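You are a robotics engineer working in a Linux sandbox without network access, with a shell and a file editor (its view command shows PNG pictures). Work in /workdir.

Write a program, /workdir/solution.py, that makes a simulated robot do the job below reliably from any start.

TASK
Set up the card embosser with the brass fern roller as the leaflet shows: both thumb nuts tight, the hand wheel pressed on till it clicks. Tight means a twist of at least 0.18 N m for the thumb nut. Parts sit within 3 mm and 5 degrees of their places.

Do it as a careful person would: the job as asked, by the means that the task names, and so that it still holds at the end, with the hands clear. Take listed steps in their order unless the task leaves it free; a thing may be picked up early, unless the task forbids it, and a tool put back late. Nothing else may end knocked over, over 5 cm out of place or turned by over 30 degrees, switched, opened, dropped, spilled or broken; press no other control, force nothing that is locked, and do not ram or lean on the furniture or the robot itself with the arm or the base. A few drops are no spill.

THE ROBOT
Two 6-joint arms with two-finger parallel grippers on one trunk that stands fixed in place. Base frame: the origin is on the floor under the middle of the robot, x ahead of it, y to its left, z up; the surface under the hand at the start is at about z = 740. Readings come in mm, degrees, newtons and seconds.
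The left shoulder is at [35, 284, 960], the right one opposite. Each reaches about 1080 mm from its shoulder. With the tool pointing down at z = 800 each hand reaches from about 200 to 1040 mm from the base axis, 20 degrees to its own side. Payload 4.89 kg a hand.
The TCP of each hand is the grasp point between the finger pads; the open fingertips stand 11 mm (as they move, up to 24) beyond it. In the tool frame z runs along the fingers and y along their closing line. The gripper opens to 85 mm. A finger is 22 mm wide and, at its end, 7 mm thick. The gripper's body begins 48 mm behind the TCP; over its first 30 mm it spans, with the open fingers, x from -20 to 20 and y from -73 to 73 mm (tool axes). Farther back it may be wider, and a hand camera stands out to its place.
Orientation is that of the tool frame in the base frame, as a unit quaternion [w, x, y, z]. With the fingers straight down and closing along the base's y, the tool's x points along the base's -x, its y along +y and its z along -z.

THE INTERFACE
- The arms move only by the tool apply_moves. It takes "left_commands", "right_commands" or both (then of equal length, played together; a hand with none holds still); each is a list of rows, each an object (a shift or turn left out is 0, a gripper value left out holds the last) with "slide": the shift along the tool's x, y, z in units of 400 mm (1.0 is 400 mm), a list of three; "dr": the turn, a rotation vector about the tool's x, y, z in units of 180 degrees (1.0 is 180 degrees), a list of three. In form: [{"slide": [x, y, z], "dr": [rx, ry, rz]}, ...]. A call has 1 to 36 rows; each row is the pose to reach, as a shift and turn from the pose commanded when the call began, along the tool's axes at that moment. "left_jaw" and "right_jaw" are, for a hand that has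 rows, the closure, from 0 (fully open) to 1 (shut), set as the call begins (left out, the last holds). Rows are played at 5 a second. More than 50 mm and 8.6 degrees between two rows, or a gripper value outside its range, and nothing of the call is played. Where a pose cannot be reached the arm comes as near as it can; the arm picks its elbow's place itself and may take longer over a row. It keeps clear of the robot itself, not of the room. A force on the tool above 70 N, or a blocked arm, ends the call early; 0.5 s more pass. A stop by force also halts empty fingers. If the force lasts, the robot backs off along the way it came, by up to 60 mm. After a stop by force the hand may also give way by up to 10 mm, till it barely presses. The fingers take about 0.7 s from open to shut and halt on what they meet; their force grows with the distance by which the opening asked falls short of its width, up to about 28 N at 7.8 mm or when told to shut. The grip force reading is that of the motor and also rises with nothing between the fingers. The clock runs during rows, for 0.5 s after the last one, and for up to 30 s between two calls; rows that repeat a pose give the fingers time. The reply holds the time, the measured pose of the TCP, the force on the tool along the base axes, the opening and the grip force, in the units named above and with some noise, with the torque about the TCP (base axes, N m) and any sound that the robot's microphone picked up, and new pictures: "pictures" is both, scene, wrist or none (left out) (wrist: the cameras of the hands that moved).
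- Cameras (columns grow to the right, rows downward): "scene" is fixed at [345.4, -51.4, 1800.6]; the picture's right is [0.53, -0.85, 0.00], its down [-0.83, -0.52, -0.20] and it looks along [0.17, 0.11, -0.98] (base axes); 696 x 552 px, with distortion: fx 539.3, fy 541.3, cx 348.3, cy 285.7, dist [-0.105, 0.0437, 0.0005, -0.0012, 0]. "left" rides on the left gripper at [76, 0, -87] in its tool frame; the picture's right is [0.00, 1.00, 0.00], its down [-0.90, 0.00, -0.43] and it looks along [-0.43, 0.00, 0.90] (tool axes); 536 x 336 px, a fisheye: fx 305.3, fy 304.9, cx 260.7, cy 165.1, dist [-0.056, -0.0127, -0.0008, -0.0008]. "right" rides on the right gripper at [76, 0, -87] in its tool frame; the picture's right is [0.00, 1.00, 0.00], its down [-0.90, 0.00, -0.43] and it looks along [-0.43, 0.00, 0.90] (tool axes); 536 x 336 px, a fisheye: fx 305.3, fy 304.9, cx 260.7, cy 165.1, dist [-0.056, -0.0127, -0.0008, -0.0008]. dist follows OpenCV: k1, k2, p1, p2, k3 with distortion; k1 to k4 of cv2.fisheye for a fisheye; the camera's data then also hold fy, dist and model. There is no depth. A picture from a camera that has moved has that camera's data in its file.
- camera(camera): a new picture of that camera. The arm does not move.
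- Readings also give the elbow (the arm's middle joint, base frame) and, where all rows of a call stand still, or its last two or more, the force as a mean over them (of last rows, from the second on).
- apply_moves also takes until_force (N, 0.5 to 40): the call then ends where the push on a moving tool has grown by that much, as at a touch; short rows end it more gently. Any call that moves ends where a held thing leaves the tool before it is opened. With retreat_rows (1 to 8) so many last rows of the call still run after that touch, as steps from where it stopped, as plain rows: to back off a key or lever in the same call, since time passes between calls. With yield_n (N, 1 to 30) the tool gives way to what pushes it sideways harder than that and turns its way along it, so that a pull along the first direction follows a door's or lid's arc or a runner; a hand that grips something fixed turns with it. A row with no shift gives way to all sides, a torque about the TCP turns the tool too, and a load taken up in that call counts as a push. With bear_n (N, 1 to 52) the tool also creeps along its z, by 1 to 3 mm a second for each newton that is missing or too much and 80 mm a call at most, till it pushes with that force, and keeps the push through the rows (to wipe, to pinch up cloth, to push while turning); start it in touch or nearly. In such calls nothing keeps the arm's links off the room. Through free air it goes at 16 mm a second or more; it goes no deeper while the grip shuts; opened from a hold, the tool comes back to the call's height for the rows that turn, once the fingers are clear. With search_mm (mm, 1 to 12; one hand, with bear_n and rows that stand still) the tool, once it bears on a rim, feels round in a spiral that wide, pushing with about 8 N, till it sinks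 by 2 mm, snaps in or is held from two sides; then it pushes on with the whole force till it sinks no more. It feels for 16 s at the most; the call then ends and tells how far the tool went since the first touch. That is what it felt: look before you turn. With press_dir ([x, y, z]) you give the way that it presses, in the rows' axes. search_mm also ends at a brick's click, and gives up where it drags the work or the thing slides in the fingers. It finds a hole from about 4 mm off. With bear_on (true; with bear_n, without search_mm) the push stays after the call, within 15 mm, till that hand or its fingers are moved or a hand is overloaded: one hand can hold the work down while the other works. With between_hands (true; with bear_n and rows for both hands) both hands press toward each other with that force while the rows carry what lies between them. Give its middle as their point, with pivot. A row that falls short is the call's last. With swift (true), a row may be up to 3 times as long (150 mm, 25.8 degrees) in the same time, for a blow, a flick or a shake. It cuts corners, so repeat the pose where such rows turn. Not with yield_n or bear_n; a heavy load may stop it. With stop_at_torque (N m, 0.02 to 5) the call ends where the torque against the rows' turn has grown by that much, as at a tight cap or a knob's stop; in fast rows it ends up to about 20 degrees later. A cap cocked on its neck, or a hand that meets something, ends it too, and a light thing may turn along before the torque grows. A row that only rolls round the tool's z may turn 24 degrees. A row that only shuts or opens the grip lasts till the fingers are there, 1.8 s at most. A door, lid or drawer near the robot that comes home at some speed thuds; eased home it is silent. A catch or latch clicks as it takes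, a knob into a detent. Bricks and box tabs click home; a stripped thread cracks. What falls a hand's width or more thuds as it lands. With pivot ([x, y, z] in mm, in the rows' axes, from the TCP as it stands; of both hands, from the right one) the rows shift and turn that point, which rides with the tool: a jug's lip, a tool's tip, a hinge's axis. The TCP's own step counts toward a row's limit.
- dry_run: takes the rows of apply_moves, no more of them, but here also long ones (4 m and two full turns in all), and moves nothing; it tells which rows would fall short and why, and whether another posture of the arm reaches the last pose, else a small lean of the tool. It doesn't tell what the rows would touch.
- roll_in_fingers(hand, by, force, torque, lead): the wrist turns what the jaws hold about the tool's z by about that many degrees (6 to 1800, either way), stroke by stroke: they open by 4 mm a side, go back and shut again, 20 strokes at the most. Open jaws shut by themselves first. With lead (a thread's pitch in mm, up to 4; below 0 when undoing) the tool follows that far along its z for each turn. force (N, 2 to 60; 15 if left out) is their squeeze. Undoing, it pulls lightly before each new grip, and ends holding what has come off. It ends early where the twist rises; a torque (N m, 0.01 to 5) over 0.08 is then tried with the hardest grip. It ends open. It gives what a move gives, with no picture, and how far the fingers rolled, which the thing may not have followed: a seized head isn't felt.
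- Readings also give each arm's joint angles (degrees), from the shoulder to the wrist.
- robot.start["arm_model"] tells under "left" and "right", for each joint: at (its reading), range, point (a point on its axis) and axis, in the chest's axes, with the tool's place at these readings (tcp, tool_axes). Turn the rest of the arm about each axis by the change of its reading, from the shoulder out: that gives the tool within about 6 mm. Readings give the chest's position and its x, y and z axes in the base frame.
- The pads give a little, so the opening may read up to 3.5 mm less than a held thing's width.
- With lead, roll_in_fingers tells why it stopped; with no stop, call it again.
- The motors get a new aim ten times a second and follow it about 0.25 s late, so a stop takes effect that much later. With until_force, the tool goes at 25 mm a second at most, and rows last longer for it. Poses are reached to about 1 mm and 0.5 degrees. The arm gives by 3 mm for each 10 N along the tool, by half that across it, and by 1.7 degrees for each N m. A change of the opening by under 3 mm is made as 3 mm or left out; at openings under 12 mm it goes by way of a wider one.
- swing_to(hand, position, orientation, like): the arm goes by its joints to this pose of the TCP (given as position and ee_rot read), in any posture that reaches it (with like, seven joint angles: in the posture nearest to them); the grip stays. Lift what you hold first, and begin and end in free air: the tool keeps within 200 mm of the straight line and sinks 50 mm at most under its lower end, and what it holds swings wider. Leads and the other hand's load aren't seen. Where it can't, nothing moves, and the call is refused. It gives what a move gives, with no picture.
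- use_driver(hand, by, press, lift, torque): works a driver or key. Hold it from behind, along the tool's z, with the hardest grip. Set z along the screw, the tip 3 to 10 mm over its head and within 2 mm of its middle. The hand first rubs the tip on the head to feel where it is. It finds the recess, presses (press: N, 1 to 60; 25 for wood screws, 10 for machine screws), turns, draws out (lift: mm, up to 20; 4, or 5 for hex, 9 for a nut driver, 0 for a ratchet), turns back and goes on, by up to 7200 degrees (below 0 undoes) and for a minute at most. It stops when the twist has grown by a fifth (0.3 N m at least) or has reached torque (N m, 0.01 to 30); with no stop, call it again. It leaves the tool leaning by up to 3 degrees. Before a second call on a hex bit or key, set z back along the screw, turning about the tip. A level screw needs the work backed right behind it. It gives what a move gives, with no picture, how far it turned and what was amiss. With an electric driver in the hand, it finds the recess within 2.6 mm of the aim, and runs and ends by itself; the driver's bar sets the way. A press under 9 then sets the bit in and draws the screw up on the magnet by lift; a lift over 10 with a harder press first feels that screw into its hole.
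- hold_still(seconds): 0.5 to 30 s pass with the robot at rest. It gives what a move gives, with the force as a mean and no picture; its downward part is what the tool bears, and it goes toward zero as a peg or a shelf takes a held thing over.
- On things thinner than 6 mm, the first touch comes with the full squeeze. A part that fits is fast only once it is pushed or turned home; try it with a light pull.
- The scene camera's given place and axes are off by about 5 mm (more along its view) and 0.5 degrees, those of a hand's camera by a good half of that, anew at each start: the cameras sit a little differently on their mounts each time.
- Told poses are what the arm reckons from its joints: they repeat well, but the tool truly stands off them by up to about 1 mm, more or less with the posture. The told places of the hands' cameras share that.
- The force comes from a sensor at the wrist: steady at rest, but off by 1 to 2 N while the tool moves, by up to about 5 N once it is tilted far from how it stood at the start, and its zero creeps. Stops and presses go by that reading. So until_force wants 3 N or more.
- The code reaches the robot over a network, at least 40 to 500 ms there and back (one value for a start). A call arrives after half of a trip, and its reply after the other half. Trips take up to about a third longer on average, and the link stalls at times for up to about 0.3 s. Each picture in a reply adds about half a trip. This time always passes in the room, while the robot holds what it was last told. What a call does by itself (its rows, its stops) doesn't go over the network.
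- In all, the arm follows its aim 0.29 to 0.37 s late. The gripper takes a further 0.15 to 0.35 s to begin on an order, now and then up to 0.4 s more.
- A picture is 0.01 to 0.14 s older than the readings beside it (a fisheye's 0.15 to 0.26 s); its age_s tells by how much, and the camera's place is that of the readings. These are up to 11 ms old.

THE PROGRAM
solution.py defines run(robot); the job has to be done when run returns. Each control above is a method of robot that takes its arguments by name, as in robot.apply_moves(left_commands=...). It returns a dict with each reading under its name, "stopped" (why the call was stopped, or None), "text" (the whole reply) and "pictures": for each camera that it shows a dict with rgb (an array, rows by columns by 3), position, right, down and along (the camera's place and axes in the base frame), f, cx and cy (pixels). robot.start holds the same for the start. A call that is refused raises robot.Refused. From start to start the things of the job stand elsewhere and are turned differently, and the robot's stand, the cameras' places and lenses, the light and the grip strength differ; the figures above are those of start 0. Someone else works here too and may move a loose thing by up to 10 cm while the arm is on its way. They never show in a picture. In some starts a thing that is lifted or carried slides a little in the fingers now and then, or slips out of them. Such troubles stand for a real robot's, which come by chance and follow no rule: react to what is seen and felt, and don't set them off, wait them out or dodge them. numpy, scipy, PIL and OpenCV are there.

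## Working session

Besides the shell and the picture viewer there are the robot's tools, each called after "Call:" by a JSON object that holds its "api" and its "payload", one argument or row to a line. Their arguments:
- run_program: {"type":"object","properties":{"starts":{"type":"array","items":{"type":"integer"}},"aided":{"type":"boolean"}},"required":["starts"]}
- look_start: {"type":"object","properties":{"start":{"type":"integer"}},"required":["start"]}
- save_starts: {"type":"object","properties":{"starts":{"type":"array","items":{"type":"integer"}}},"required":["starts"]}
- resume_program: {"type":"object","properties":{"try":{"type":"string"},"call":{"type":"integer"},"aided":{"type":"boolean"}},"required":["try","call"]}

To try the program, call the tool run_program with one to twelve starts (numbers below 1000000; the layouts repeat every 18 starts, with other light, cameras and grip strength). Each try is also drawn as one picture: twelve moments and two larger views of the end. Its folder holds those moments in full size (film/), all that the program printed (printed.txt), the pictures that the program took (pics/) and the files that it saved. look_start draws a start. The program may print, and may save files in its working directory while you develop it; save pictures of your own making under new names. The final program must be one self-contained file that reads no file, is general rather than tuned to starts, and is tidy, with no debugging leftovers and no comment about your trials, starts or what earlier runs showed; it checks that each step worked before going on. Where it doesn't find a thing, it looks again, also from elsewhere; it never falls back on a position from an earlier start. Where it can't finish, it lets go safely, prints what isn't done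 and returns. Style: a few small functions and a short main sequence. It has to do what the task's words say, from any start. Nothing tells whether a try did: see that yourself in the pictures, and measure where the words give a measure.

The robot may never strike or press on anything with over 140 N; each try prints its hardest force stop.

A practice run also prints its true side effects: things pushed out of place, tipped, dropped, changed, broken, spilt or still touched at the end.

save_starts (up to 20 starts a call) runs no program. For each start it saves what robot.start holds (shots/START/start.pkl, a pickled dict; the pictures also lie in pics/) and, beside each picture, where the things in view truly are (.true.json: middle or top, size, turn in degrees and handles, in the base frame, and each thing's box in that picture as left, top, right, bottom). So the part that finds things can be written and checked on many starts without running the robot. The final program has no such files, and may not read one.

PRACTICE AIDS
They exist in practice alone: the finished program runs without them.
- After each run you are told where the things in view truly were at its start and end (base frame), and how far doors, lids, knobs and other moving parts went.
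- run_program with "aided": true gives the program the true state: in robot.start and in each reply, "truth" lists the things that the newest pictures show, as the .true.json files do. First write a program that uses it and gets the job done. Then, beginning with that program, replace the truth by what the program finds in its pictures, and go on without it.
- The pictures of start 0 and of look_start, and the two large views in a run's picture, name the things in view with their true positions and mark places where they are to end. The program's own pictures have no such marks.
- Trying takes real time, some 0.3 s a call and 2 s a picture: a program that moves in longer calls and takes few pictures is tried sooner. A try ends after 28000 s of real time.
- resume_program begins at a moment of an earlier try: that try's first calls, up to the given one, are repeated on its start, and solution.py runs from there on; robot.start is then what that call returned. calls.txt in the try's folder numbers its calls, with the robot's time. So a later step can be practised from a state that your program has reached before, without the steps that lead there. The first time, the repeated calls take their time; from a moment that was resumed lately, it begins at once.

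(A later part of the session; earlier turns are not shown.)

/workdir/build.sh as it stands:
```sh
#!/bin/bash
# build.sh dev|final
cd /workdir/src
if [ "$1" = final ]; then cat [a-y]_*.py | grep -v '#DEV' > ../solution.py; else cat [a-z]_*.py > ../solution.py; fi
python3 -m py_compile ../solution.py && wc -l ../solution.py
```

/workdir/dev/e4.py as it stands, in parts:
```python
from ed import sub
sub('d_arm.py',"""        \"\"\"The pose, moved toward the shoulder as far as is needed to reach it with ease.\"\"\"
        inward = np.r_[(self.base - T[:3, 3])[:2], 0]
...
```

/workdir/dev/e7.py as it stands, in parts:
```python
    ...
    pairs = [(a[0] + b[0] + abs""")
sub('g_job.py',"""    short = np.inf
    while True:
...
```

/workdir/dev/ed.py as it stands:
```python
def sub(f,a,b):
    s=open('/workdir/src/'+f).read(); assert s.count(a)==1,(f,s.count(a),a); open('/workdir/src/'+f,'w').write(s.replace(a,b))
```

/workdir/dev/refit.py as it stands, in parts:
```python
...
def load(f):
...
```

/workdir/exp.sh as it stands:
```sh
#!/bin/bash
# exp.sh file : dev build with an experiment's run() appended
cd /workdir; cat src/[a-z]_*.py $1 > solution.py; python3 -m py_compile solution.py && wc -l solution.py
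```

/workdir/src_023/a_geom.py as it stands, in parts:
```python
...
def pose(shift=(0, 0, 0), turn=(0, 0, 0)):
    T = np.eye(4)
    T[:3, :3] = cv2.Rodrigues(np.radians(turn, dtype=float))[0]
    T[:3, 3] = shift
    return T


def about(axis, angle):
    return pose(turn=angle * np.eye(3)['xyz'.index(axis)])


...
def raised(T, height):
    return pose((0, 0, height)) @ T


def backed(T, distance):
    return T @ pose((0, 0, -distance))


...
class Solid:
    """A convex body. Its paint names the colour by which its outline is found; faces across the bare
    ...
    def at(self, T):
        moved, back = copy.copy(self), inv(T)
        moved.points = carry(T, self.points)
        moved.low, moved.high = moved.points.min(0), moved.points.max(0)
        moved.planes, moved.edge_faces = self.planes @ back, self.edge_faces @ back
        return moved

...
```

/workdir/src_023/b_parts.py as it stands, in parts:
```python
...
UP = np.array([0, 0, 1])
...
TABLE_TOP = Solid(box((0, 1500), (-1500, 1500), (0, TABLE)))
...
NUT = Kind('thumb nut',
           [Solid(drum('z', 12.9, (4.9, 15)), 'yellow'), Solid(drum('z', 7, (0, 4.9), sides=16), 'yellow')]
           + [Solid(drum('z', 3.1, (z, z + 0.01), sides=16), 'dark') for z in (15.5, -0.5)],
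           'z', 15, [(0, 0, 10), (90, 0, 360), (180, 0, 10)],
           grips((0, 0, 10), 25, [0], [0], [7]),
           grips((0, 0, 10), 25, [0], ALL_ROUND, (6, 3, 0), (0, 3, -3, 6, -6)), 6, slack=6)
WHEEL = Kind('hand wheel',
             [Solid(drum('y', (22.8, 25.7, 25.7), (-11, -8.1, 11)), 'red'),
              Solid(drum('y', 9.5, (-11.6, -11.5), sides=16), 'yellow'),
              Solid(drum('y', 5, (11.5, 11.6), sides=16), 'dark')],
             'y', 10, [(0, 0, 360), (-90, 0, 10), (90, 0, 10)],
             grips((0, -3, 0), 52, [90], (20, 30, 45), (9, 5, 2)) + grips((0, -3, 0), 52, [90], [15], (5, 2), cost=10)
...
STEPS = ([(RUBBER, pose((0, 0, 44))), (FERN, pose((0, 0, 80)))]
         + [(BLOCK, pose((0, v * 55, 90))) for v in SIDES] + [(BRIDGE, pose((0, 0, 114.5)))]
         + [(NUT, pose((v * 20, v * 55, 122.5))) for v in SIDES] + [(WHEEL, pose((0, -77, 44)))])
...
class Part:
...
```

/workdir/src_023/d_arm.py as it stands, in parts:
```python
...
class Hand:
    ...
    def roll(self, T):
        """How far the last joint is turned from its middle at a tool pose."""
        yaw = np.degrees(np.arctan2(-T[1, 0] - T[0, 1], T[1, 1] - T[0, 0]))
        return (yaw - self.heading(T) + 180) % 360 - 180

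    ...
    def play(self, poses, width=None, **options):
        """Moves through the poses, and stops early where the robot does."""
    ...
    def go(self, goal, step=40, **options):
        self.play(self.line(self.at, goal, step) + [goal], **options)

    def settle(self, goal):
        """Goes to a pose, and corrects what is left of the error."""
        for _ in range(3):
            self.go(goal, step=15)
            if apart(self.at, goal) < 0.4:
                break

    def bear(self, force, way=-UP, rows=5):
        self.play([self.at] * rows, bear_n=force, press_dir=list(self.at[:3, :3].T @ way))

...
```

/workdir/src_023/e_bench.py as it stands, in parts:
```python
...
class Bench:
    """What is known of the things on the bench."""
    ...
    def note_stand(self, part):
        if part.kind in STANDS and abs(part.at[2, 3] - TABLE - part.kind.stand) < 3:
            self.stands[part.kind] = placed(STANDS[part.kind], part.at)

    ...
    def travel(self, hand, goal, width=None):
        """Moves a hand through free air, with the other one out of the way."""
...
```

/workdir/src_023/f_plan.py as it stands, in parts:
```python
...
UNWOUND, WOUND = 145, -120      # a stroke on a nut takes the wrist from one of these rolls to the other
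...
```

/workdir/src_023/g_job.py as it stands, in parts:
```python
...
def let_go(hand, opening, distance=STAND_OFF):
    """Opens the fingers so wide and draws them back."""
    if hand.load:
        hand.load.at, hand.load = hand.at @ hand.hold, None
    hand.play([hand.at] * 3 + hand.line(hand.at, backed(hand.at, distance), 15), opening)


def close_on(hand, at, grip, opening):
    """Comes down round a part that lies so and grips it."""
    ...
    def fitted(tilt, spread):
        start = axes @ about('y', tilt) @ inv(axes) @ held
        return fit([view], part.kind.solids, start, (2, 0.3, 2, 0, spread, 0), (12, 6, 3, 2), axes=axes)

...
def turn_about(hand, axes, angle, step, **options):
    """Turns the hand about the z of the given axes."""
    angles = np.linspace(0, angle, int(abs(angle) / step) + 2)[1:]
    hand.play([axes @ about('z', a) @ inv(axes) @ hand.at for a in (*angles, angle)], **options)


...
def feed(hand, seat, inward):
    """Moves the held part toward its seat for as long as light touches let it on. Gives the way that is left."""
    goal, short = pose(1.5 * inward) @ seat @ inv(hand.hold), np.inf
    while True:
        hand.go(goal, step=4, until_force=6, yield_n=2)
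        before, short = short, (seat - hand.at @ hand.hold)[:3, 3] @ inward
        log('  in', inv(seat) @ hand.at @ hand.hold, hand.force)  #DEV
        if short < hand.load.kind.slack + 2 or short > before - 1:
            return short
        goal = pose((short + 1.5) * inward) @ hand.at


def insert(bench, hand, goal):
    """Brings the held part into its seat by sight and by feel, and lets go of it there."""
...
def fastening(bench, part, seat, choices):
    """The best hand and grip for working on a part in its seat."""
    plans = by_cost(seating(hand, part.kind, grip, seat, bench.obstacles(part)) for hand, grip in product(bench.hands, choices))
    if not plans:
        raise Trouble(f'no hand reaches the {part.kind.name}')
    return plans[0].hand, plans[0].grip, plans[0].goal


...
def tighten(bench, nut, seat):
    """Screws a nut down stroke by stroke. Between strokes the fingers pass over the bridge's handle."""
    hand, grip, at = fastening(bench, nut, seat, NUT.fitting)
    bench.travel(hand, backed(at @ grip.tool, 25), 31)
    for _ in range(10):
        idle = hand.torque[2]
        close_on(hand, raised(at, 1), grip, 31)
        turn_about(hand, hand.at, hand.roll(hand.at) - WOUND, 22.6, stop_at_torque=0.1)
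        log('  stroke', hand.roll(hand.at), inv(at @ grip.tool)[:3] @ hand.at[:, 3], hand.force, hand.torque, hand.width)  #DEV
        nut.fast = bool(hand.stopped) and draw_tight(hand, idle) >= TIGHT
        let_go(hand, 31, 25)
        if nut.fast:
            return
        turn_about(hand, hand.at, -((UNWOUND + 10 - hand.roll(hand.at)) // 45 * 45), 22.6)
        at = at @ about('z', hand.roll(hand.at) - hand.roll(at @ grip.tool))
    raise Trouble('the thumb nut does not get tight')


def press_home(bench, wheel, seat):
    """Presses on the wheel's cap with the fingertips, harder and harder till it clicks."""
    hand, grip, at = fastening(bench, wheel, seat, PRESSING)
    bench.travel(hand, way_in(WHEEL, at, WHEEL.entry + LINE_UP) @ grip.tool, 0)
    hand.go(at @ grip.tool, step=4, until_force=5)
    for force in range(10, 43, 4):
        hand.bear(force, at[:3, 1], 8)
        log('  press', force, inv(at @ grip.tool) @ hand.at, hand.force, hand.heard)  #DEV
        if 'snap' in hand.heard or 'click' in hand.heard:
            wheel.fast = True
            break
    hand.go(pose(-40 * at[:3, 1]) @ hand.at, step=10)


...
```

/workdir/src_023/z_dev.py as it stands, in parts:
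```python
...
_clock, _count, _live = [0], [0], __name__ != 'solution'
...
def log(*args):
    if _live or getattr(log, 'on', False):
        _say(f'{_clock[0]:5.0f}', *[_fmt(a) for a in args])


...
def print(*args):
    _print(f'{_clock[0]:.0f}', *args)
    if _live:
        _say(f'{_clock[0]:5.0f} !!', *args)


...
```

```bash
cd /workdir && awk '/take right hand wheel/{f=1} f' runs/023_start83/log.txt | cut -c1-220 | head -70
```

```text
   [k050_take]   789 take right hand wheel 0.76 <-0.1 0.2 0.0 | 0.0 0.0 0.3> tool <919.9 -299.5 783.2 | -144.7 85.3 25.5> 20.00
  794   gripped <0.4 -0.7 -0.7 | 0.1 0.0 -0.0> 51.70 29.40 [-0.60 0.30 0.70]
   [k051_hold]   799   hold 0.66 <0.2 0.2 -0.6 | 0.0 0.0 0.0> 0.64 <0.2 0.2 -0.6 | 0.0 -0.3 -0.0>
   [k052_line_up]   799   frame here 0.77 <-0.2 0.2 0.0 | 0.0 0.0 -0.0>
  801   lined up <0.1 -20.0 0.1 | -0.1 0.0 -0.0> [-0.70 -0.40 -0.60]
  802    stopped: stopped in row 5 (right hand): the force on the tool changed by as much as was asked; the commanded  
  802   in <0.0 -12.4 -0.4 | -0.1 0.0 0.1> [-0.50 -2.00 -0.40]
  804    stopped: stopped in row 3 (right hand): the force on the tool changed by as much as was asked; the commanded  
  804   in <0.1 -12.4 -0.4 | -0.1 0.0 0.1> [-0.60 -2.30 -0.90]
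   [k053_hold]   808   hold 0.60 <0.0 -0.0 0.0 | 0.0 0.0 0.0> 0.62 <0.1 -0.0 -0.0 | -0.0 -0.4 -0.0>
   [k054_line_up]   808   frame here 0.73 <-0.2 0.1 0.0 | 0.0 0.0 -0.0>
  809   lined up <0.1 -19.8 0.1 | -0.1 0.0 0.1> [-0.80 -0.30 -0.40]
  811    stopped: stopped in row 5 (right hand): the force on the tool changed by as much as was asked; the commanded  
  811   in <-0.4 -12.6 -0.7 | -0.1 0.0 0.1> [-0.60 -1.90 -0.10]
  812    stopped: stopped in row 3 (right hand): the force on the tool changed by as much as was asked; the commanded  
  812   in <-0.5 -12.6 -0.7 | -0.1 0.0 0.1> [-0.20 -1.40 0.00]
   [k055_hold]   816   hold 0.65 <-0.1 0.1 0.1 | 0.0 0.0 0.0> 0.62 <-0.0 0.1 0.0 | -0.0 -0.2 -0.0>
   [k056_line_up]   816   frame here 0.79 <-0.2 0.2 0.0 | 0.0 0.0 -0.0>
  819   lined up <-0.3 -19.8 0.1 | -0.1 0.0 0.1> [-0.80 -0.40 -0.60]
  820    stopped: stopped in row 5 (right hand): the force on the tool changed by as much as was asked; the commanded  
  820   in <0.2 -12.4 0.5 | -0.2 -0.3 -0.5> [-0.80 -2.20 -0.40]
  822    stopped: stopped in row 3 (right hand): the force on the tool changed by as much as was asked; the commanded  
  822   in <-0.3 -11.4 -0.1 | -0.1 -0.3 -0.5> [-1.20 0.80 -1.50]
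  823    stopped: stopped in row 3 (right hand): the force on the tool changed by as much as was asked; the commanded  
  823   in <0.2 -12.1 -0.2 | -0.6 -0.3 -0.6> [-1.80 -0.60 -1.20]
   [k057_hold]   827   hold 0.63 <-0.1 0.0 -0.0 | 0.0 0.0 0.0> 0.60 <0.1 -0.0 -0.2 | -0.0 -0.4 -0.0>
   [k058_line_up]   827   frame here 0.78 <-0.0 0.2 0.0 | 0.0 0.0 -0.0>
  830   lined up <0.1 -20.1 0.0 | -0.0 0.1 0.3> [-0.80 0.10 -0.80]
  831    stopped: stopped in row 5 (right hand): the force on the tool changed by as much as was asked; the commanded  
  831   in <0.0 -12.5 0.2 | -0.2 0.1 -0.2> [-0.90 -1.40 0.20]
  832    stopped: stopped in row 3 (right hand): the force on the tool changed by as much as was asked; the commanded  
  832   in <0.1 -12.5 0.1 | -0.2 0.1 -0.2> [-0.90 -1.80 -0.10]
   [k059_hold]   836   hold 0.69 <0.0 -0.0 0.1 | 0.0 0.0 0.0> 0.63 <0.1 -0.0 0.1 | 0.0 -0.2 -0.0>
   [k060_line_up]   836   frame here 0.79 <-0.1 0.3 0.0 | 0.0 0.0 -0.0>
  841   lined up <-0.6 -20.1 0.3 | 0.4 0.0 0.1> [-0.80 0.20 -0.40]
  842    stopped: stopped in row 5 (right hand): the force on the tool changed by as much as was asked; the commanded  
  842   in <-0.4 -12.4 -0.3 | 0.2 -0.2 0.2> [-0.30 -1.60 0.00]
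  844    stopped: stopped in row 3 (right hand): the force on the tool changed by as much as was asked; the commanded  
  844   in <-0.4 -12.4 -0.4 | 0.3 -0.1 0.3> [-0.60 -1.70 0.20]
   [k061_hold]   848   hold 0.68 <-0.0 -0.0 0.0 | 0.0 0.0 0.0> 0.61 <0.1 -0.1 -0.0 | -0.0 -0.3 0.0>
   [k062_line_up]   848   frame here 0.76 <0.0 0.2 0.0 | 0.0 0.0 -0.0>
  849   lined up <0.2 -19.8 0.3 | 0.1 -0.2 -0.2> [-0.60 0.00 -0.50]
  852    stopped: stopped in row 7 (right hand): the force on the tool changed by as much as was asked; the commanded  
  852   in <0.2 -0.7 0.2 | 0.1 -0.2 -0.2> [0.30 -2.00 0.40]
  863 recognise hand wheel <834.1 -102.3 784.2 | 0.1 -10.2 -0.2> ((0.84, <834.5 -102.7 784.0 | -0.8 0.4 0.0>))
   [k063_inspect]   863 in seat? 0.56 0.80 <-0.3 -0.9 -0.0 | -0.8 0.4 0.0>
  870   press 10 <-0.5 -0.5 0.6 | 0.0 0.3 0.3> [-1.70 -10.40 -0.20] 
  873   press 14 <-0.8 -0.7 0.6 | 0.2 0.4 0.4> [-2.60 -13.40 -0.40] 
  875   press 18 <-1.1 -0.8 0.6 | 0.1 0.4 0.5> [-3.00 -17.40 -0.30] 
  878    stopped: None snap
  878   press 22 <-2.0 -0.9 1.1 | -0.0 0.5 0.4> [-4.70 -21.90 1.80] snap
  887 recognise hand wheel <834.5 -102.7 784.0 | -0.8 0.4 0.0> ((0.78, <834.7 -101.3 784.0 | -0.9 0.3 0.1>))
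   [k064_inspect]   887 in seat? 0.57 0.91 <-0.1 0.6 -0.0 | -0.9 0.3 0.1>
  887 !! The embosser is set up.
```

```bash
cd /workdir && awk '/take right hand wheel/{f=1} f' runs/023_start87/log.txt | cut -c1-220 | head -40;  awk '/take right hand wheel/{f=1} f' runs/023_start85/log.txt | cut -c1-220 | head -20; awk '/take right hand wheel/{f=1} f' runs/023_start86/log.txt | cut -c1-220 | head -12
```

```text
   [k048_take]   785 take right hand wheel 0.91 <0.1 -0.0 0.0 | -0.0 0.0 -0.0> tool <1021.4 -228.0 786.7 | -97.2 124.6 5.8> 22.27
  790   gripped <0.4 -0.1 -0.3 | 0.2 -0.1 -0.1> 51.20 44.20 [1.10 -0.80 0.80]
   [k049_hold]   796   hold 0.50 <0.8 0.0 -0.1 | 0.0 0.0 0.0> 0.75 <0.2 0.1 0.2 | 0.0 2.4 -0.0>
   [k050_line_up]   796   frame here 0.37 <-0.3 0.1 0.0 | 0.0 0.0 -0.0>
  798   lined up <0.1 -20.2 0.1 | 0.1 0.1 -0.1> [1.30 -0.90 -0.30]
  799    stopped: stopped in row 5 (right hand): the force on the tool changed by as much as was asked; the commanded  
  799   in <0.2 -13.6 -0.1 | -0.4 0.1 0.1> [0.90 -2.50 0.60]
  800    stopped: stopped in row 3 (right hand): the force on the tool changed by as much as was asked; the commanded  
  800   in <0.2 -13.6 -0.1 | -0.4 0.1 0.1> [1.60 -2.50 0.30]
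   [k051_hold]   805   hold 0.78 <-0.0 -0.0 0.0 | 0.0 0.0 0.0> 0.76 <-0.1 -0.0 0.1 | 0.0 0.3 -0.0>
   [k052_line_up]   805   frame here 0.41 <-0.3 0.1 0.0 | 0.0 0.0 -0.0>
  809   lined up <0.1 -20.3 -0.6 | -0.3 0.2 -0.1> [0.90 -1.80 0.00]
  810    stopped: stopped in row 5 (right hand): the force on the tool changed by as much as was asked; the commanded  
  810   in <0.3 -13.4 -0.2 | -0.6 0.2 0.0> [1.50 -3.00 -0.60]
  812    stopped: stopped in row 3 (right hand): the force on the tool changed by as much as was asked; the commanded  
  812   in <0.4 -13.5 -0.2 | -0.6 0.3 0.0> [1.50 -3.90 -1.20]
   [k053_hold]   816   hold 0.74 <-0.0 0.1 0.1 | 0.0 0.0 0.0> 0.77 <-0.0 0.1 0.1 | 0.0 0.0 -0.0>
   [k054_line_up]   816   frame here 0.45 <-0.3 0.1 0.0 | 0.0 0.0 -0.0>
  820   lined up <-0.5 -19.5 -0.0 | 0.2 0.3 0.5> [1.50 -0.40 -0.10]
  823    stopped: stopped in row 7 (right hand): the force on the tool changed by as much as was asked; the commanded  
  823   in <-0.0 -1.9 -0.5 | -0.4 0.0 0.1> [1.20 -2.10 -0.60]
  834 recognise hand wheel <834.8 -3.7 784.5 | -0.4 -10.0 0.2> ((0.85, <834.7 -3.1 783.8 | -1.0 0.2 -0.5>))
   [k055_inspect]   834 in seat? 0.37 1.21 <-0.3 -1.3 -0.2 | -1.0 0.2 -0.6>
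  841   press 10 <-0.5 0.8 0.2 | -0.1 0.1 -0.1> [0.10 -9.30 0.50] 
  844   press 14 <-0.9 0.5 0.3 | -0.1 0.4 -0.1> [-0.60 -13.50 0.60] 
  846   press 18 <-1.0 0.4 0.5 | -0.2 0.3 -0.1> [-2.30 -16.90 2.30] 
  849    stopped: None snap
  849   press 22 <-1.7 0.5 0.5 | -0.2 0.6 -0.2> [-3.10 -21.50 2.90] snap
  859 recognise hand wheel <834.7 -3.1 783.8 | -1.0 0.2 -0.5> ((0.78, <834.9 -1.5 784.0 | -1.0 1.1 -0.1>))
   [k056_inspect]   859 in seat? 0.36 0.98 <-0.1 0.3 -0.0 | -1.0 1.1 -0.2>
  859 !! The embosser is set up.
   [k045_take]   750 take right hand wheel 0.77 <0.1 0.5 0.0 | 0.0 0.0 -0.0> tool <902.7 -220.1 783.2 | -83.3 139.2 14.7> 20.00
  756   gripped <-0.4 0.1 0.7 | -0.1 -0.1 0.3> 51.70 41.70 [-0.20 -0.20 -0.80]
   [k046_hold]   761   hold 0.73 <0.3 0.2 -0.9 | 0.0 0.0 0.0> 0.72 <0.4 0.2 -1.0 | -0.0 -0.6 0.0>
   [k047_line_up]   761   frame here 0.74 <-0.1 0.3 0.0 | 0.0 0.0 0.0>
  765   lined up <-0.2 -19.4 0.4 | 0.1 0.2 -0.0> [0.10 -0.70 -1.70]
  767    stopped: stopped in row 5 (right hand): the force on the tool changed by as much as was asked; the commanded  
  767   in <-0.0 -13.0 0.6 | 0.2 0.3 -0.0> [-0.70 0.10 -0.90]
  769    stopped: stopped in row 5 (right hand): the force on the tool changed by as much as was asked; the commanded  
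  769   in <-0.1 -1.7 0.7 | -0.1 0.2 -0.2> [-0.40 -1.50 -1.10]
  779 recognise hand wheel <734.8 -52.5 784.6 | -0.1 -9.8 -0.2> ((0.75, <734.6 -52.1 783.9 | -1.0 1.5 0.6>))
   [k048_inspect]   779 in seat? 0.54 1.19 <-0.4 -1.0 -0.1 | -1.0 1.5 0.6>
  788   press 10 <-0.2 -0.6 -0.0 | -0.0 0.3 -0.1> [0.60 -10.50 -1.90] 
  790   press 14 <-0.4 -0.7 0.0 | -0.1 0.4 -0.0> [-1.20 -13.90 -2.00] 
  793   press 18 <-0.5 -0.9 -0.0 | -0.0 0.5 -0.1> [-1.30 -17.00 -1.90] 
  795    stopped: None snap
  795   press 22 <-1.5 -0.3 0.5 | 0.2 0.8 0.0> [-3.30 -22.40 -1.70] snap
  807 recognise hand wheel <734.6 -52.1 783.9 | -1.0 1.5 0.6> ((0.76, <734.6 -50.6 784.0 | -0.9 -0.1 0.2>))
   [k049_inspect]   807 in seat? 0.68 0.96 <-0.5 0.5 -0.0 | -0.9 -0.1 0.2>
  807 !! The embosser is set up.
   [k044_take]   668 take right hand wheel 0.79 <-0.1 0.2 0.0 | 0.0 0.0 0.1> tool <871.0 -309.6 783.2 | -112.3 119.8 19.8> 20.00
  673   gripped <0.2 -0.4 -0.2 | -0.1 -0.0 0.1> 51.50 43.30 [0.30 0.00 1.50]
   [k045_hold]   679   hold 0.62 <-0.2 0.1 -0.4 | 0.0 0.0 0.0> 0.62 <-0.3 0.2 -0.4 | -0.0 0.1 0.0>
   [k046_line_up]   679   frame here 0.26 <-0.0 0.1 0.0 | 0.0 0.0 0.0>
  680   lined up <0.3 -20.0 0.2 | -0.2 -0.1 0.2> [0.10 -0.10 0.40]
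  682   in <-0.3 -0.4 -0.4 | -0.0 -0.2 0.1> [-0.30 -3.60 -1.30]
  694 recognise hand wheel <735.1 -102.3 783.5 | -0.0 -10.2 0.1> ((0.72, <734.9 -103.2 783.7 | -0.7 -3.1 0.1>))
   [k047_inspect]   694 in seat? 0.59 0.74 <-0.4 -1.1 -0.3 | -0.7 -3.1 0.1>
  702   press 10 <-0.4 -0.9 0.8 | 0.2 0.5 0.4> [-1.90 -11.70 1.20] 
  704   press 14 <-0.5 -0.9 0.7 | 0.3 0.6 0.4> [-1.10 -13.70 1.20] 
  707   press 18 <-0.8 -1.0 0.8 | 0.2 0.9 0.4> [-1.80 -19.10 1.20] 
  709    stopped: None snap
```

```bash
cd /workdir && cat dev/exp4.py; echo ------; tail -60 runs/023_start83/calls.txt | cut -c1-200
```

```text
def run(robot):
    bench = Bench(robot)
    prepare(bench)
    kind, seat = STEPS[0]
    part = [p for p in bench.loose if p.kind is kind][0]
    find(bench, part, seat)
    plan = plan_fitting(bench, part, seat, bench.obstacles(part))
    take(bench, part, plan)
    hand = plan.hand
    for off in ((1.3, 0), (-1.3, 0), (0, 1.8), (0, -1.8)):
        for variant in 'ABCD':
            try:
                s = pose((*off, 0)) @ line_up(bench, hand, plan.goal)
                hand.settle(way_in(kind, s, kind.entry + 2) @ inv(hand.hold))
                t0, notes = _clock[0], []
                way = list(hand.at[:3, :3].T @ -UP)
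                for k in range(3):
                    if variant == 'A':
                        hand.go(raised(s, -1.5) @ inv(hand.hold), step=4, until_force=5 + 2 * k)
                    if variant == 'B':
                        hand.go(raised(hand.at, -1.5 - (hand.at @ hand.hold - s)[2, 3]), step=4, until_force=6, yield_n=2)
                    if variant == 'C':
                        hand.play([hand.at] * 20, bear_n=4, press_dir=list(hand.at[:3, :3].T @ -UP), yield_n=2)
                    if variant == 'D':
                        hand.play([hand.at] * 20, bear_n=4, press_dir=list(hand.at[:3, :3].T @ -UP), search_mm=3)
                    now = hand.at @ hand.hold
                    notes.append((now - s)[:3, 3].round(1))
                    if (now - s)[2, 3] < 3:
                        break
                log('EXP', off, variant, f'{_clock[0] - t0:.0f}s', notes, turn_of(inv(s) @ now), hand.force)
                hand.go(raised(hand.at, kind.entry + LINE_UP - (now - s)[2, 3]), step=15)
            except Trouble as e:
                log('EXP', off, variant, 'TROUBLE', str(e)[:200])
                if not hand.load:
                    return
------
307 791.9 s apply_moves
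308 794.0 s apply_moves
309 795.7 s apply_moves
310 798.1 s apply_moves
311 799.2 s apply_moves
312 800.7 s apply_moves
313 802.4 s apply_moves
314 803.5 s apply_moves
315 805.1 s apply_moves
316 806.4 s apply_moves
317 807.5 s apply_moves
318 809.1 s apply_moves
319 810.7 s apply_moves
320 811.9 s apply_moves
321 813.4 s apply_moves
322 814.8 s apply_moves
323 815.9 s apply_moves
324 817.4 s apply_moves
325 818.7 s apply_moves
326 820.4 s apply_moves
327 821.5 s apply_moves
328 822.8 s apply_moves
329 824.3 s apply_moves
330 825.7 s apply_moves
331 826.8 s apply_moves
332 828.4 s apply_moves
333 829.7 s apply_moves
334 831.3 s apply_moves
335 832.5 s apply_moves
336 834.0 s apply_moves
337 835.3 s apply_moves
338 836.5 s apply_moves
339 838.0 s apply_moves
340 839.5 s apply_moves
341 840.8 s apply_moves
342 842.5 s apply_moves
343 843.7 s apply_moves
344 845.2 s apply_moves
345 846.6 s apply_moves
346 847.7 s apply_moves
347 849.4 s apply_moves
348 852.0 s apply_moves
349 854.5 s apply_moves
350 857.6 s apply_moves
351 858.7 s apply_moves
352 861.6 s apply_moves
353 862.7 s apply_moves
354 865.0 s apply_moves
355 867.7 s apply_moves
356 870.2 s apply_moves
357 872.7 s apply_moves
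358 875.2 s apply_moves
359 877.7 s apply_moves
360 879.8 s apply_moves
361 882.1 s apply_moves
362 883.2 s apply_moves
363 886.1 s apply_moves
364 887.2 s apply_moves
365 888.9 s apply_moves
366 892.8 s apply_moves
```

View /workdir/runs/023_start83/film.png

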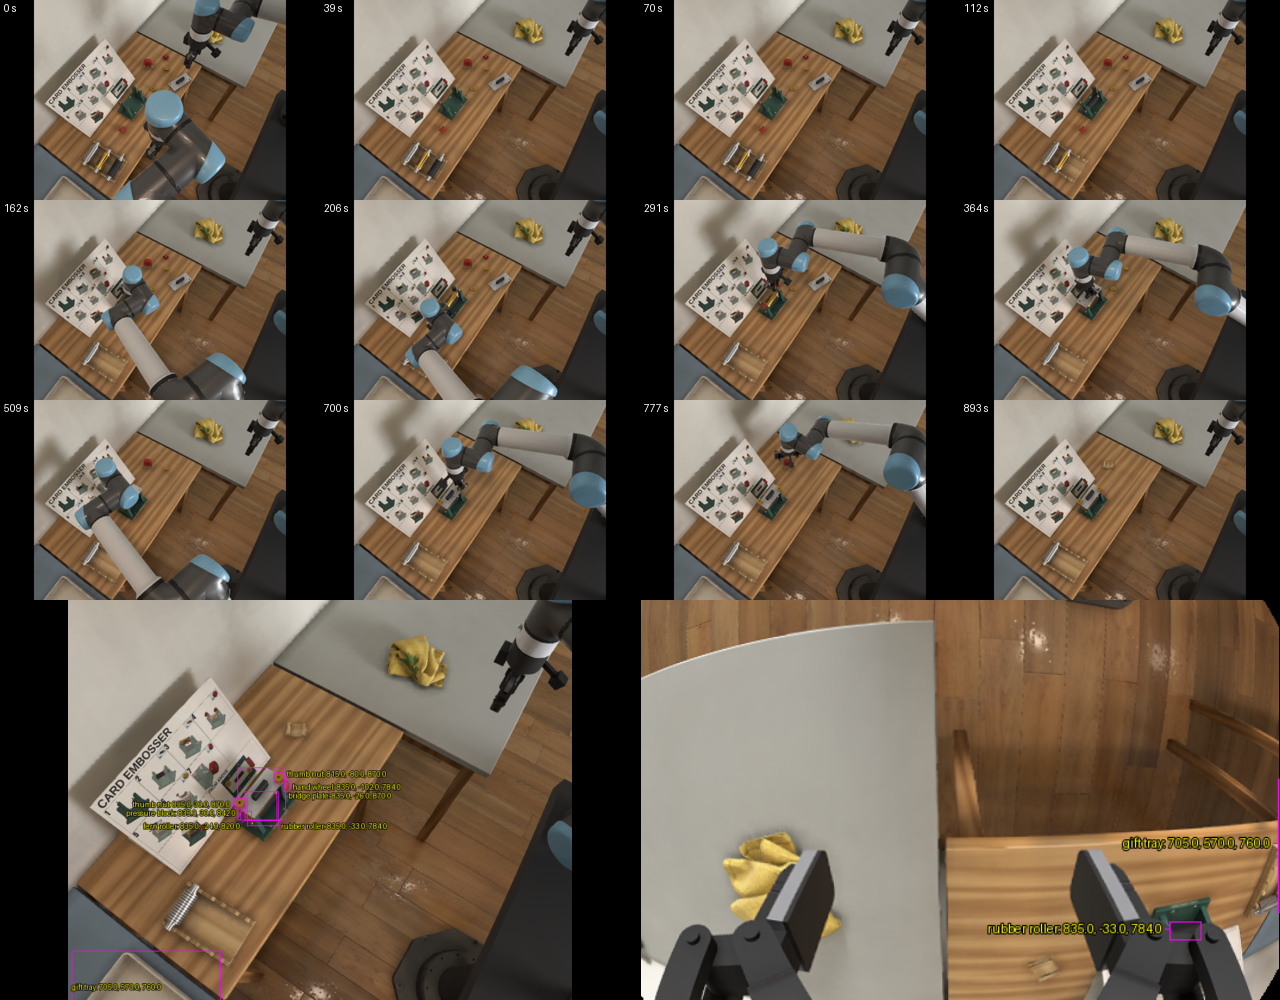

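```bash
cd /workdir && cat > dev/exp5.py <<'EOF'


def run(robot):
    robot.start.setdefault('arm_model', {n: {'point': [[60, s * 420, 0]]} for n, s in (('left', 1), ('right', -1))})
    robot.start['pictures'] = robot.camera(camera='right')['pictures']
    hand = Hand(robot, 'right')
    touch = hand.at
    Y = np.array([0, 1., 0])
    out = pose(-6 * Y) @ touch
    log('touch', touch)
    for dz in (1.5, 0.75, 0, -0.75, -1.5):
        row = []
        for dx in (-2.25, -1.5, -0.75, 0, 0.75, 1.5):
            s = pose((dx, 0, dz)) @ out
            hand.settle(s)
            e = (hand.at - s)[:3, 3]
            hand.go(pose(14 * Y) @ s, step=4, until_force=5)
            row.append(f'{(hand.at - touch)[1, 3]:5.1f}({dx + e[0]:.1f},{dz + e[2]:.1f})')
            hand.go(s, step=5)
        log('EXP', dz, row)
    for dx, dz in ((0, 0), (1.5, 0), (-2.5, 0), (0, 2), (0, -2), (1.5, 1.5)):
        s = pose((dx, 0, dz)) @ out
        hand.settle(s)
        hand.go(pose(14 * Y) @ s, step=4, until_force=5)
        first = (hand.at - touch)[:3, 3]
        t0 = _clock[0]
        hand.play([hand.at] * 5, bear_n=5, press_dir=list(hand.at[:3, :3].T @ Y), search_mm=3)
        log('EXP search', (dx, dz), first, (hand.at - touch)[:3, 3], f'{_clock[0] - t0:.0f}s', hand.force, hand.reply['text'][:400])
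        hand.go(pose((0, (out - hand.at)[1, 3], 0)) @ hand.at, step=5)
EOF
./exp.sh dev/exp5.py
```

```text
1499 solution.py
```

Call:
{"api": "resume_program", "payload": {
  "try": "023_start83",
  "call": 313
}}

```text
start 83: the program ran to its end; ended at 1075 s after 164 calls; force stops 0; side effects: em wheel is still touched; picture: runs/024_start83/film.png
truly, at the start (base frame, mm): rubber roller middle [706.0, 290.0, 772.0], turned 4.0 degrees; fern roller middle [777.0, 303.0, 772.0], turned 4.0 degrees; pressure block middle [796.0, 120.0, 752.0], turned 165.0 degrees; pressure block middle [854.0, -399.0, 752.0], turned 78.0 degrees; bridge plate middle [691.0, -299.0, 755.0], turned 70.0 degrees; thumb nut middle [797.0, -172.0, 747.0], turned 2.0 degrees; thumb nut middle [806.0, -330.0, 747.0], turned -115.0 degrees; hand wheel middle [917.0, -294.0, 772.0], turned -151.0 degrees; chock block middle [915.0, -295.0, 746.0], turned -61.0 degrees
truly, at the end (base frame, mm): rubber roller middle [835.0, -33.0, 784.0], turned 0.0 degrees; fern roller middle [835.0, -25.0, 820.0], turned 0.0 degrees; pressure block middle [835.0, 30.0, 842.0], turned 90.0 degrees; pressure block middle [835.0, -80.0, 842.0], turned 90.0 degrees; bridge plate middle [835.0, -26.0, 870.0], turned 90.0 degrees; thumb nut middle [855.0, 30.0, 870.0], turned 155.0 degrees; thumb nut middle [815.0, -80.0, 870.0], turned -23.0 degrees; hand wheel middle [836.0, -120.0, 783.0], turned -3.0 degrees; chock block middle [916.0, -294.0, 746.0], turned -61.0 degrees; embosser leaflet middle [1017.0, 40.0, 873.0], turned -89.0 degrees; gift tray middle [705.0, 570.0, 760.0], turned -90.0 degrees; ribbed roller middle [848.0, 308.0, 772.0], turned 4.0 degrees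; roller cradle middle [777.0, 303.0, 757.0], turned -86.0 degrees
```

```bash
cd /workdir && cat runs/024_start83/log.txt | grep -v "stopped:" | cut -c1-700
```

```text
  802 touch <833.2 -121.4 794.6 | -114.0 110.4 9.9>
  843 EXP 1.50 (  0.1(-2.4,1.7),   7.5(-1.5,1.9),   8.3(-1.1,1.6),   0.0(0.3,1.2),  -0.2(0.8,1.7),  -1.0(2.2,0.4))
  885 EXP 0.75 ( -0.2(-2.7,0.8),   0.1(-2.1,0.6),   1.1(-1.1,0.1),   1.0(0.2,-0.3),  -0.1(0.7,1.5),   0.0(1.1,0.5))
  919 EXP 0 ( -1.3(-2.3,-0.3),  -1.1(-1.2,-0.2),  -0.2(-1.0,0.2),  -0.1(-0.7,-0.3),   0.0(0.6,-0.4),  -1.0(1.5,-0.3))
  957 EXP -0.75 ( -1.2(-2.4,-0.8),  -1.2(-0.9,-0.8),  -1.2(-1.1,-1.0),   0.0(0.2,-0.7),  -1.0(1.1,-0.9),  -1.1(1.7,-1.0))
  993 EXP -1.50 ( -1.0(-2.2,-1.6),  -0.9(-1.1,-1.7),  -1.1(-0.6,-1.3),  -1.0(-0.4,-1.2),  -1.2(1.2,-0.8),  -1.0(1.2,-1.3))
 1004 EXP search (0, 0) [-0.30 0.00 -0.30] [-0.50 11.80 1.00] 7s [-0.80 -1.70 -0.20] clock: 1004.1
left_position: [438.5, 467.4, 1062.8]
left_ee_rot: [0.001, -0.004, 1.0, 0.002]
left_force: [-0.5, -0.8, -0.4]
left_mean force: [-0.64, -0.73, -0.36]
left_ft_torque: [0.11, -0.09, 0.0]
left_gripper_width: 85.2
left_grasp_force: 0.1
left_joint angles: [-27.6, -17.9, 0.0, 116.7, 98.9, 90.2, -27.2]
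left_elbow: [-52.9, 352.8, 1363.8]
right_position: [832.7, -109.6, 795.6]
right_ee_rot: [-
 1019 EXP search (1.50, 0) [1.10 -0.60 -0.20] [-0.60 11.50 0.70] 8s [-0.30 -1.30 -0.30] clock: 1018.8
left_position: [438.5, 467.4, 1062.8]
left_ee_rot: [0.001, -0.004, 1.0, 0.002]
left_force: [-0.4, -0.7, -0.2]
left_mean force: [-0.48, -0.68, -0.28]
left_ft_torque: [0.1, -0.07, 0.01]
left_gripper_width: 85.2
left_grasp_force: 0.0
left_joint angles: [-27.6, -17.9, 0.0, 116.7, 98.9, 90.2, -27.2]
left_elbow: [-52.9, 352.8, 1363.8]
right_position: [832.6, -109.9, 795.3]
right_ee_rot: [-
 1032 EXP search (-2.50, 0) [-2.50 -1.00 -0.30] [-0.30 11.50 0.80] 7s [-0.60 -1.80 0.20] clock: 1031.8
left_position: [438.5, 467.5, 1062.8]
left_ee_rot: [0.001, -0.004, 1.0, 0.002]
left_force: [-0.3, -0.8, -0.4]
left_mean force: [-0.48, -0.74, -0.31]
left_ft_torque: [0.11, -0.08, 0.01]
left_gripper_width: 85.2
left_grasp_force: 0.0
left_joint angles: [-27.6, -17.9, 0.0, 116.7, 98.9, 90.2, -27.2]
left_elbow: [-52.9, 352.8, 1363.8]
right_position: [832.9, -109.9, 795.4]
right_ee_rot: [
 1044 EXP search (0, 2) [-0.40 7.20 1.40] [-1.00 11.70 1.10] 7s [0.50 -1.40 -0.60] clock: 1044.0
left_position: [438.5, 467.4, 1062.8]
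left_ee_rot: [0.001, -0.004, 1.0, 0.002]
left_force: [-0.4, -0.9, -0.3]
left_mean force: [-0.43, -0.83, -0.38]
left_ft_torque: [0.13, -0.08, 0.02]
left_gripper_width: 85.2
left_grasp_force: 0.0
left_joint angles: [-27.6, -17.9, 0.0, 116.7, 98.9, 90.2, -27.2]
left_elbow: [-52.9, 352.8, 1363.8]
right_position: [832.2, -109.7, 795.7]
right_ee_rot: [
 1059 EXP search (0, -2) [0.30 -1.10 -2.00] [-0.20 11.50 0.70] 11s [-0.80 -1.20 0.00] clock: 1059.4
left_position: [438.5, 467.5, 1062.8]
left_ee_rot: [0.001, -0.004, 1.0, 0.002]
left_force: [-0.5, -0.9, -0.5]
left_mean force: [-0.46, -0.83, -0.59]
left_ft_torque: [0.13, -0.09, 0.01]
left_gripper_width: 85.2
left_grasp_force: 0.1
left_joint angles: [-27.6, -17.9, 0.0, 116.7, 98.9, 90.2, -27.2]
left_elbow: [-52.9, 352.8, 1363.8]
right_position: [833.0, -109.9, 795.3]
right_ee_rot: [
 1073 EXP search (1.50, 1.50) [2.40 -0.90 1.40] [0.20 11.60 0.80] 6s [-0.80 -1.50 -0.20] clock: 1072.6
left_position: [438.5, 467.5, 1062.8]
left_ee_rot: [0.001, -0.004, 1.0, 0.002]
left_force: [-0.5, -0.9, -0.3]
left_mean force: [-0.51, -0.84, -0.31]
left_ft_torque: [0.13, -0.1, 0.01]
left_gripper_width: 85.2
left_grasp_force: 0.1
left_joint angles: [-27.6, -17.9, 0.0, 116.7, 98.9, 90.2, -27.2]
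left_elbow: [-52.9, 352.8, 1363.8]
right_position: [833.4, -109.8, 795.4]
right_ee_rot: [-
```

```bash
cd /workdir && python3 - <<'EOF'
import sys; sys.path.insert(0,'dev')
from ed import sub
sub('d_arm.py', """    def bear(self, force, way=-UP, rows=5):
        self.play([self.at] * rows, bear_n=force, press_dir=list(self.at[:3, :3].T @ way))""",
"""    def bear(self, force, way, **options):
        self.play([self.at] * 8, bear_n=force, press_dir=list(self.at[:3, :3].T @ way), **options)""")
sub('g_job.py', "hand.bear(force, at[:3, 1], 8)", "hand.bear(force, at[:3, 1])")
sub('g_job.py', """    goal, short = pose(1.5 * inward) @ seat @ inv(hand.hold), np.inf
    while True:
        hand.go(goal, step=4, until_force=6, yield_n=2)
""", """    kind, goal, short = hand.load.kind, pose(1.5 * inward) @ seat @ inv(hand.hold), np.inf
    while True:
        if kind is WHEEL and short < kind.entry:    # it has met the end of the shaft
            hand.bear(5, inward, search_mm=3)
        else:
            hand.go(goal, step=4, until_force=6, yield_n=2)
""")
sub('g_job.py', "if short < hand.load.kind.slack + 2 or", "if short < kind.slack + 2 or")
EOF
grep -n "bear(" src/*.py
cat > dev/mkstate.py <<'EOF'
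"""mkstate.py run : prints code that rebuilds a bench on resume."""
import pickle, sys, numpy as np
d = pickle.load(open(f'/workdir/runs/{sys.argv[1]}/bench.pkl', 'rb'))
L = lambda a: 'np.array(' + repr(np.round(a, 5).tolist()) + ')'
print(f'''

def resumed(robot):
    robot.start.setdefault('arm_model', {{n: {{'point': [[60, s * 420, 0]]}} for n, s in (('left', 1), ('right', -1))}})
    robot.start['pictures'] = {{**robot.camera(camera='right')['pictures'], **robot.camera(camera='left')['pictures']}}
    bench = Bench(robot)
    bench.frame = {L(d['frame'])}
    for hand, frame, mount in zip(bench.hands, [{L(d['frames'][0])}, {L(d['frames'][1])}], [{L(d['mounts'][0])}, {L(d['mounts'][1])}]):
        hand.frame, hand.mount = frame, mount
    bench.tall = [Solid(p, c) for p, c in {[(np.round(s['points'], 2).tolist(), s['paint']) for s in d['tall']]!r}]
    bench.fixed = [TABLE_TOP] + [Solid(p, c) for p, c in {[(np.round(s['points'], 2).tolist(), s['paint']) for s in d['fixed'][1:]]!r}]
    kinds = {{k.name: k for k, _ in STEPS}}
    bench.loose = [Part(kinds[n], np.array(at), s) for n, at, s in {[(n, np.round(at, 5).tolist(), float(s)) for n, at, s in d['loose']]!r}]
    for part in bench.loose:
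        bench.note_stand(part)
    return bench
''')
EOF
python3 dev/mkstate.py 023_start81 > /tmp/state.py
cat /tmp/state.py - > dev/exp6.py <<'EOF'

def run(robot):
    bench = resumed(robot)
    bench.loose = []
    bench.fitted = [Part(k, bench.frame @ s) for k, s in STEPS]
    for i in (5, 6):
        nut, seat = bench.fitted[i], STEPS[i][1]
        hand, grip, at = fastening(bench, nut, seat, NUT.fitting)
        at = at @ about('z', -90 + 0)
        bench.travel(hand, backed(at @ grip.tool, 25), 31)
        idle = hand.torque[2]
        close_on(hand, raised(at, 1), grip, 31)
        w0 = hand.width
        # find the flats without turning the nut
        best = (hand.width, at)
        for turn in (11, 22, 33):
            if best[0] < 24.3:
                break
            let_go(hand, 31, 22)
            close_on(hand, raised(at @ about('z', turn), 1), grip, 31)
            best = min(best, (hand.width, at @ about('z', turn)), key=lambda b: b[0])
        let_go(hand, 31, 22)
        close_on(hand, raised(best[1], 1), grip, 31)
        log('EXP nut', i, hand.name, hand.width, hand.torque[2] - idle)
        out = []
        for k in range(24):
            turn_about(hand, hand.at, -3, 8)
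            out.append(f'{hand.torque[2] - idle:.2f}')
        log('EXP undo', out, hand.width)
        out = []
        for k in range(24):
            turn_about(hand, hand.at, 3, 8)
            out.append(f'{hand.torque[2] - idle:.2f}')
        log('EXP redo', out, hand.width)
        let_go(hand, 31, 25)
EOF
./exp.sh dev/exp6.py; tail -1 runs/023_start81/calls.txt
```

```text
src/d_arm.py:154:    def bear(self, force, way, **options):
src/g_job.py:127:            hand.bear(5, inward, search_mm=3)
src/g_job.py:195:        hand.bear(force, at[:3, 1])
1525 solution.py
299 738.0 s apply_moves
```

Call:
{"api": "resume_program", "payload": {
  "try": "023_start81",
  "call": 299
}}

```text
start 81: the program ran to its end; ended at 930 s after 131 calls; force stops 0; side effects: none; picture: runs/025_start81/film.png
truly, at the start (base frame, mm): rubber roller middle [546.0, 207.0, 772.0], turned -14.0 degrees; fern roller middle [618.0, 198.0, 772.0], turned -14.0 degrees; pressure block middle [642.0, -442.0, 752.0], turned -116.0 degrees; pressure block middle [581.0, -18.0, 752.0], turned 178.0 degrees; bridge plate middle [665.0, -346.0, 755.0], turned -153.0 degrees; thumb nut middle [836.0, -331.0, 747.0], turned -29.0 degrees; thumb nut middle [557.0, -91.0, 747.0], turned 104.0 degrees; hand wheel middle [913.0, -370.0, 772.0], turned -156.0 degrees; ribbed roller middle [687.0, 180.0, 772.0], turned -14.0 degrees; roller cradle middle [618.0, 197.0, 757.0], turned -104.0 degrees; embosser leaflet middle [852.0, 9.0, 873.0], turned -92.0 degrees
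truly, at the end (base frame, mm): rubber roller middle [685.0, -83.0, 784.0], turned 0.0 degrees; fern roller middle [685.0, -74.0, 820.0], turned 0.0 degrees; pressure block middle [685.0, -130.0, 842.0], turned -90.0 degrees; pressure block middle [685.0, -20.0, 842.0], turned 90.0 degrees; bridge plate middle [685.0, -76.0, 870.0], turned -90.0 degrees; thumb nut middle [665.0, -130.0, 870.0], turned 66.0 degrees; thumb nut middle [705.0, -20.0, 870.0], turned -114.0 degrees; hand wheel middle [685.0, -152.0, 784.0], turned -180.0 degrees; embosser leaflet middle [852.0, 9.0, 873.0], turned -92.0 degrees; gift tray middle [555.0, 520.0, 760.0], turned -90.0 degrees; ribbed roller middle [687.0, 180.0, 772.0], turned -14.0 degrees; roller cradle middle [618.0, 197.0, 757.0], turned -104.0 degrees; chock block middle [911.0, -370.0, 746.0], turned -66.0 degrees; orange sock middle [544.0, 729.0, 746.0], its own corners (two of the hem, then the upper outer ends) [[442.0, 833.0, 747.0], [504.0, 676.0, 747.0], [678.0, 656.0, 748.0], [681.0, 713.0, 749.0]], the middle of its top edge [522.0, 747.0, 743.0], 100% lying open
```

```bash
cd /workdir && cat runs/025_start81/log.txt | grep -v "stopped:" | cut -c1-700
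```

```text
  746   gripped <0.1 -0.1 -0.0 | 0.1 0.3 -0.1> 25.50 32.30 [0.40 -0.20 0.40]
  753   gripped <-0.6 -0.3 -0.2 | 0.1 0.1 -0.2> 24.30 32.30 [0.10 -1.10 0.60]
  759   gripped <0.4 -0.2 -0.4 | -0.0 -0.3 0.5> 25.10 31.60 [-1.30 1.00 1.40]
  765   gripped <0.1 -0.2 -0.5 | -0.1 0.4 -0.1> 25.80 31.80 [1.20 -1.20 0.20]
  772   gripped <-0.4 -0.4 -0.3 | -0.1 -0.1 -0.2> 24.30 31.90 [-1.80 0.80 1.10]
  772 EXP nut 5 left 24.30 0.15
  801 EXP undo (-0.12, -0.21, -0.20, -0.18, -0.14, -0.11, -0.16, -0.08, -0.04, -0.04, -0.03, -0.04, -0.03, -0.03, -0.02, -0.02, -0.01, -0.02, -0.02, -0.02, -0.02, -0.03, -0.02, 0.00) 23.90
  830 EXP redo (0.03, 0.04, 0.03, 0.04, 0.03, 0.02, 0.02, 0.02, 0.05, 0.04, 0.05, 0.04, 0.06, 0.07, 0.07, 0.09, 0.14, 0.16, 0.18, 0.24, 0.26, 0.27, 0.38, 0.36) 24.30
  844   gripped <-0.2 0.5 -0.4 | -0.1 0.1 0.4> 25.50 31.60 [-0.20 0.60 0.10]
  850   gripped <-0.1 0.3 -0.1 | 0.1 0.0 -0.3> 24.30 31.80 [-2.10 -0.20 0.90]
  856   gripped <0.1 0.3 -0.5 | -0.0 0.0 -0.2> 25.10 31.70 [0.20 0.20 0.10]
  863   gripped <0.0 0.3 -0.2 | -0.1 -0.1 0.1> 25.80 32.10 [-1.20 -1.10 0.80]
  869   gripped <-0.3 0.7 -0.4 | 0.3 -0.0 -0.5> 24.30 31.70 [-2.00 0.20 0.20]
  869 EXP nut 6 right 24.30 0.19
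  899 EXP undo (-0.14, -0.18, -0.18, -0.17, -0.10, -0.18, -0.07, -0.06, -0.06, -0.04, -0.04, -0.05, -0.04, -0.02, -0.02, -0.03, -0.03, -0.02, -0.03, -0.03, -0.03, -0.01, -0.02, -0.03) 23.90
  928 EXP redo (0.04, 0.03, 0.02, 0.03, 0.02, 0.00, 0.02, 0.03, 0.02, 0.04, 0.03, 0.04, 0.06, 0.05, 0.07, 0.10, 0.09, 0.11, 0.14, 0.15, 0.26, 0.26, 0.31, 0.32) 23.90
```

```bash
cd /workdir && python3 - <<'EOF'
import sys; sys.path.insert(0,'dev')
from ed import sub
sub('g_job.py', "turn_about(hand, hand.at, hand.roll(hand.at) - WOUND, 22.6, stop_at_torque=0.1)", "turn_about(hand, hand.at, hand.roll(hand.at) - WOUND, 14, stop_at_torque=0.1)")
EOF
./build.sh dev
```

```text
1473 ../solution.py
```

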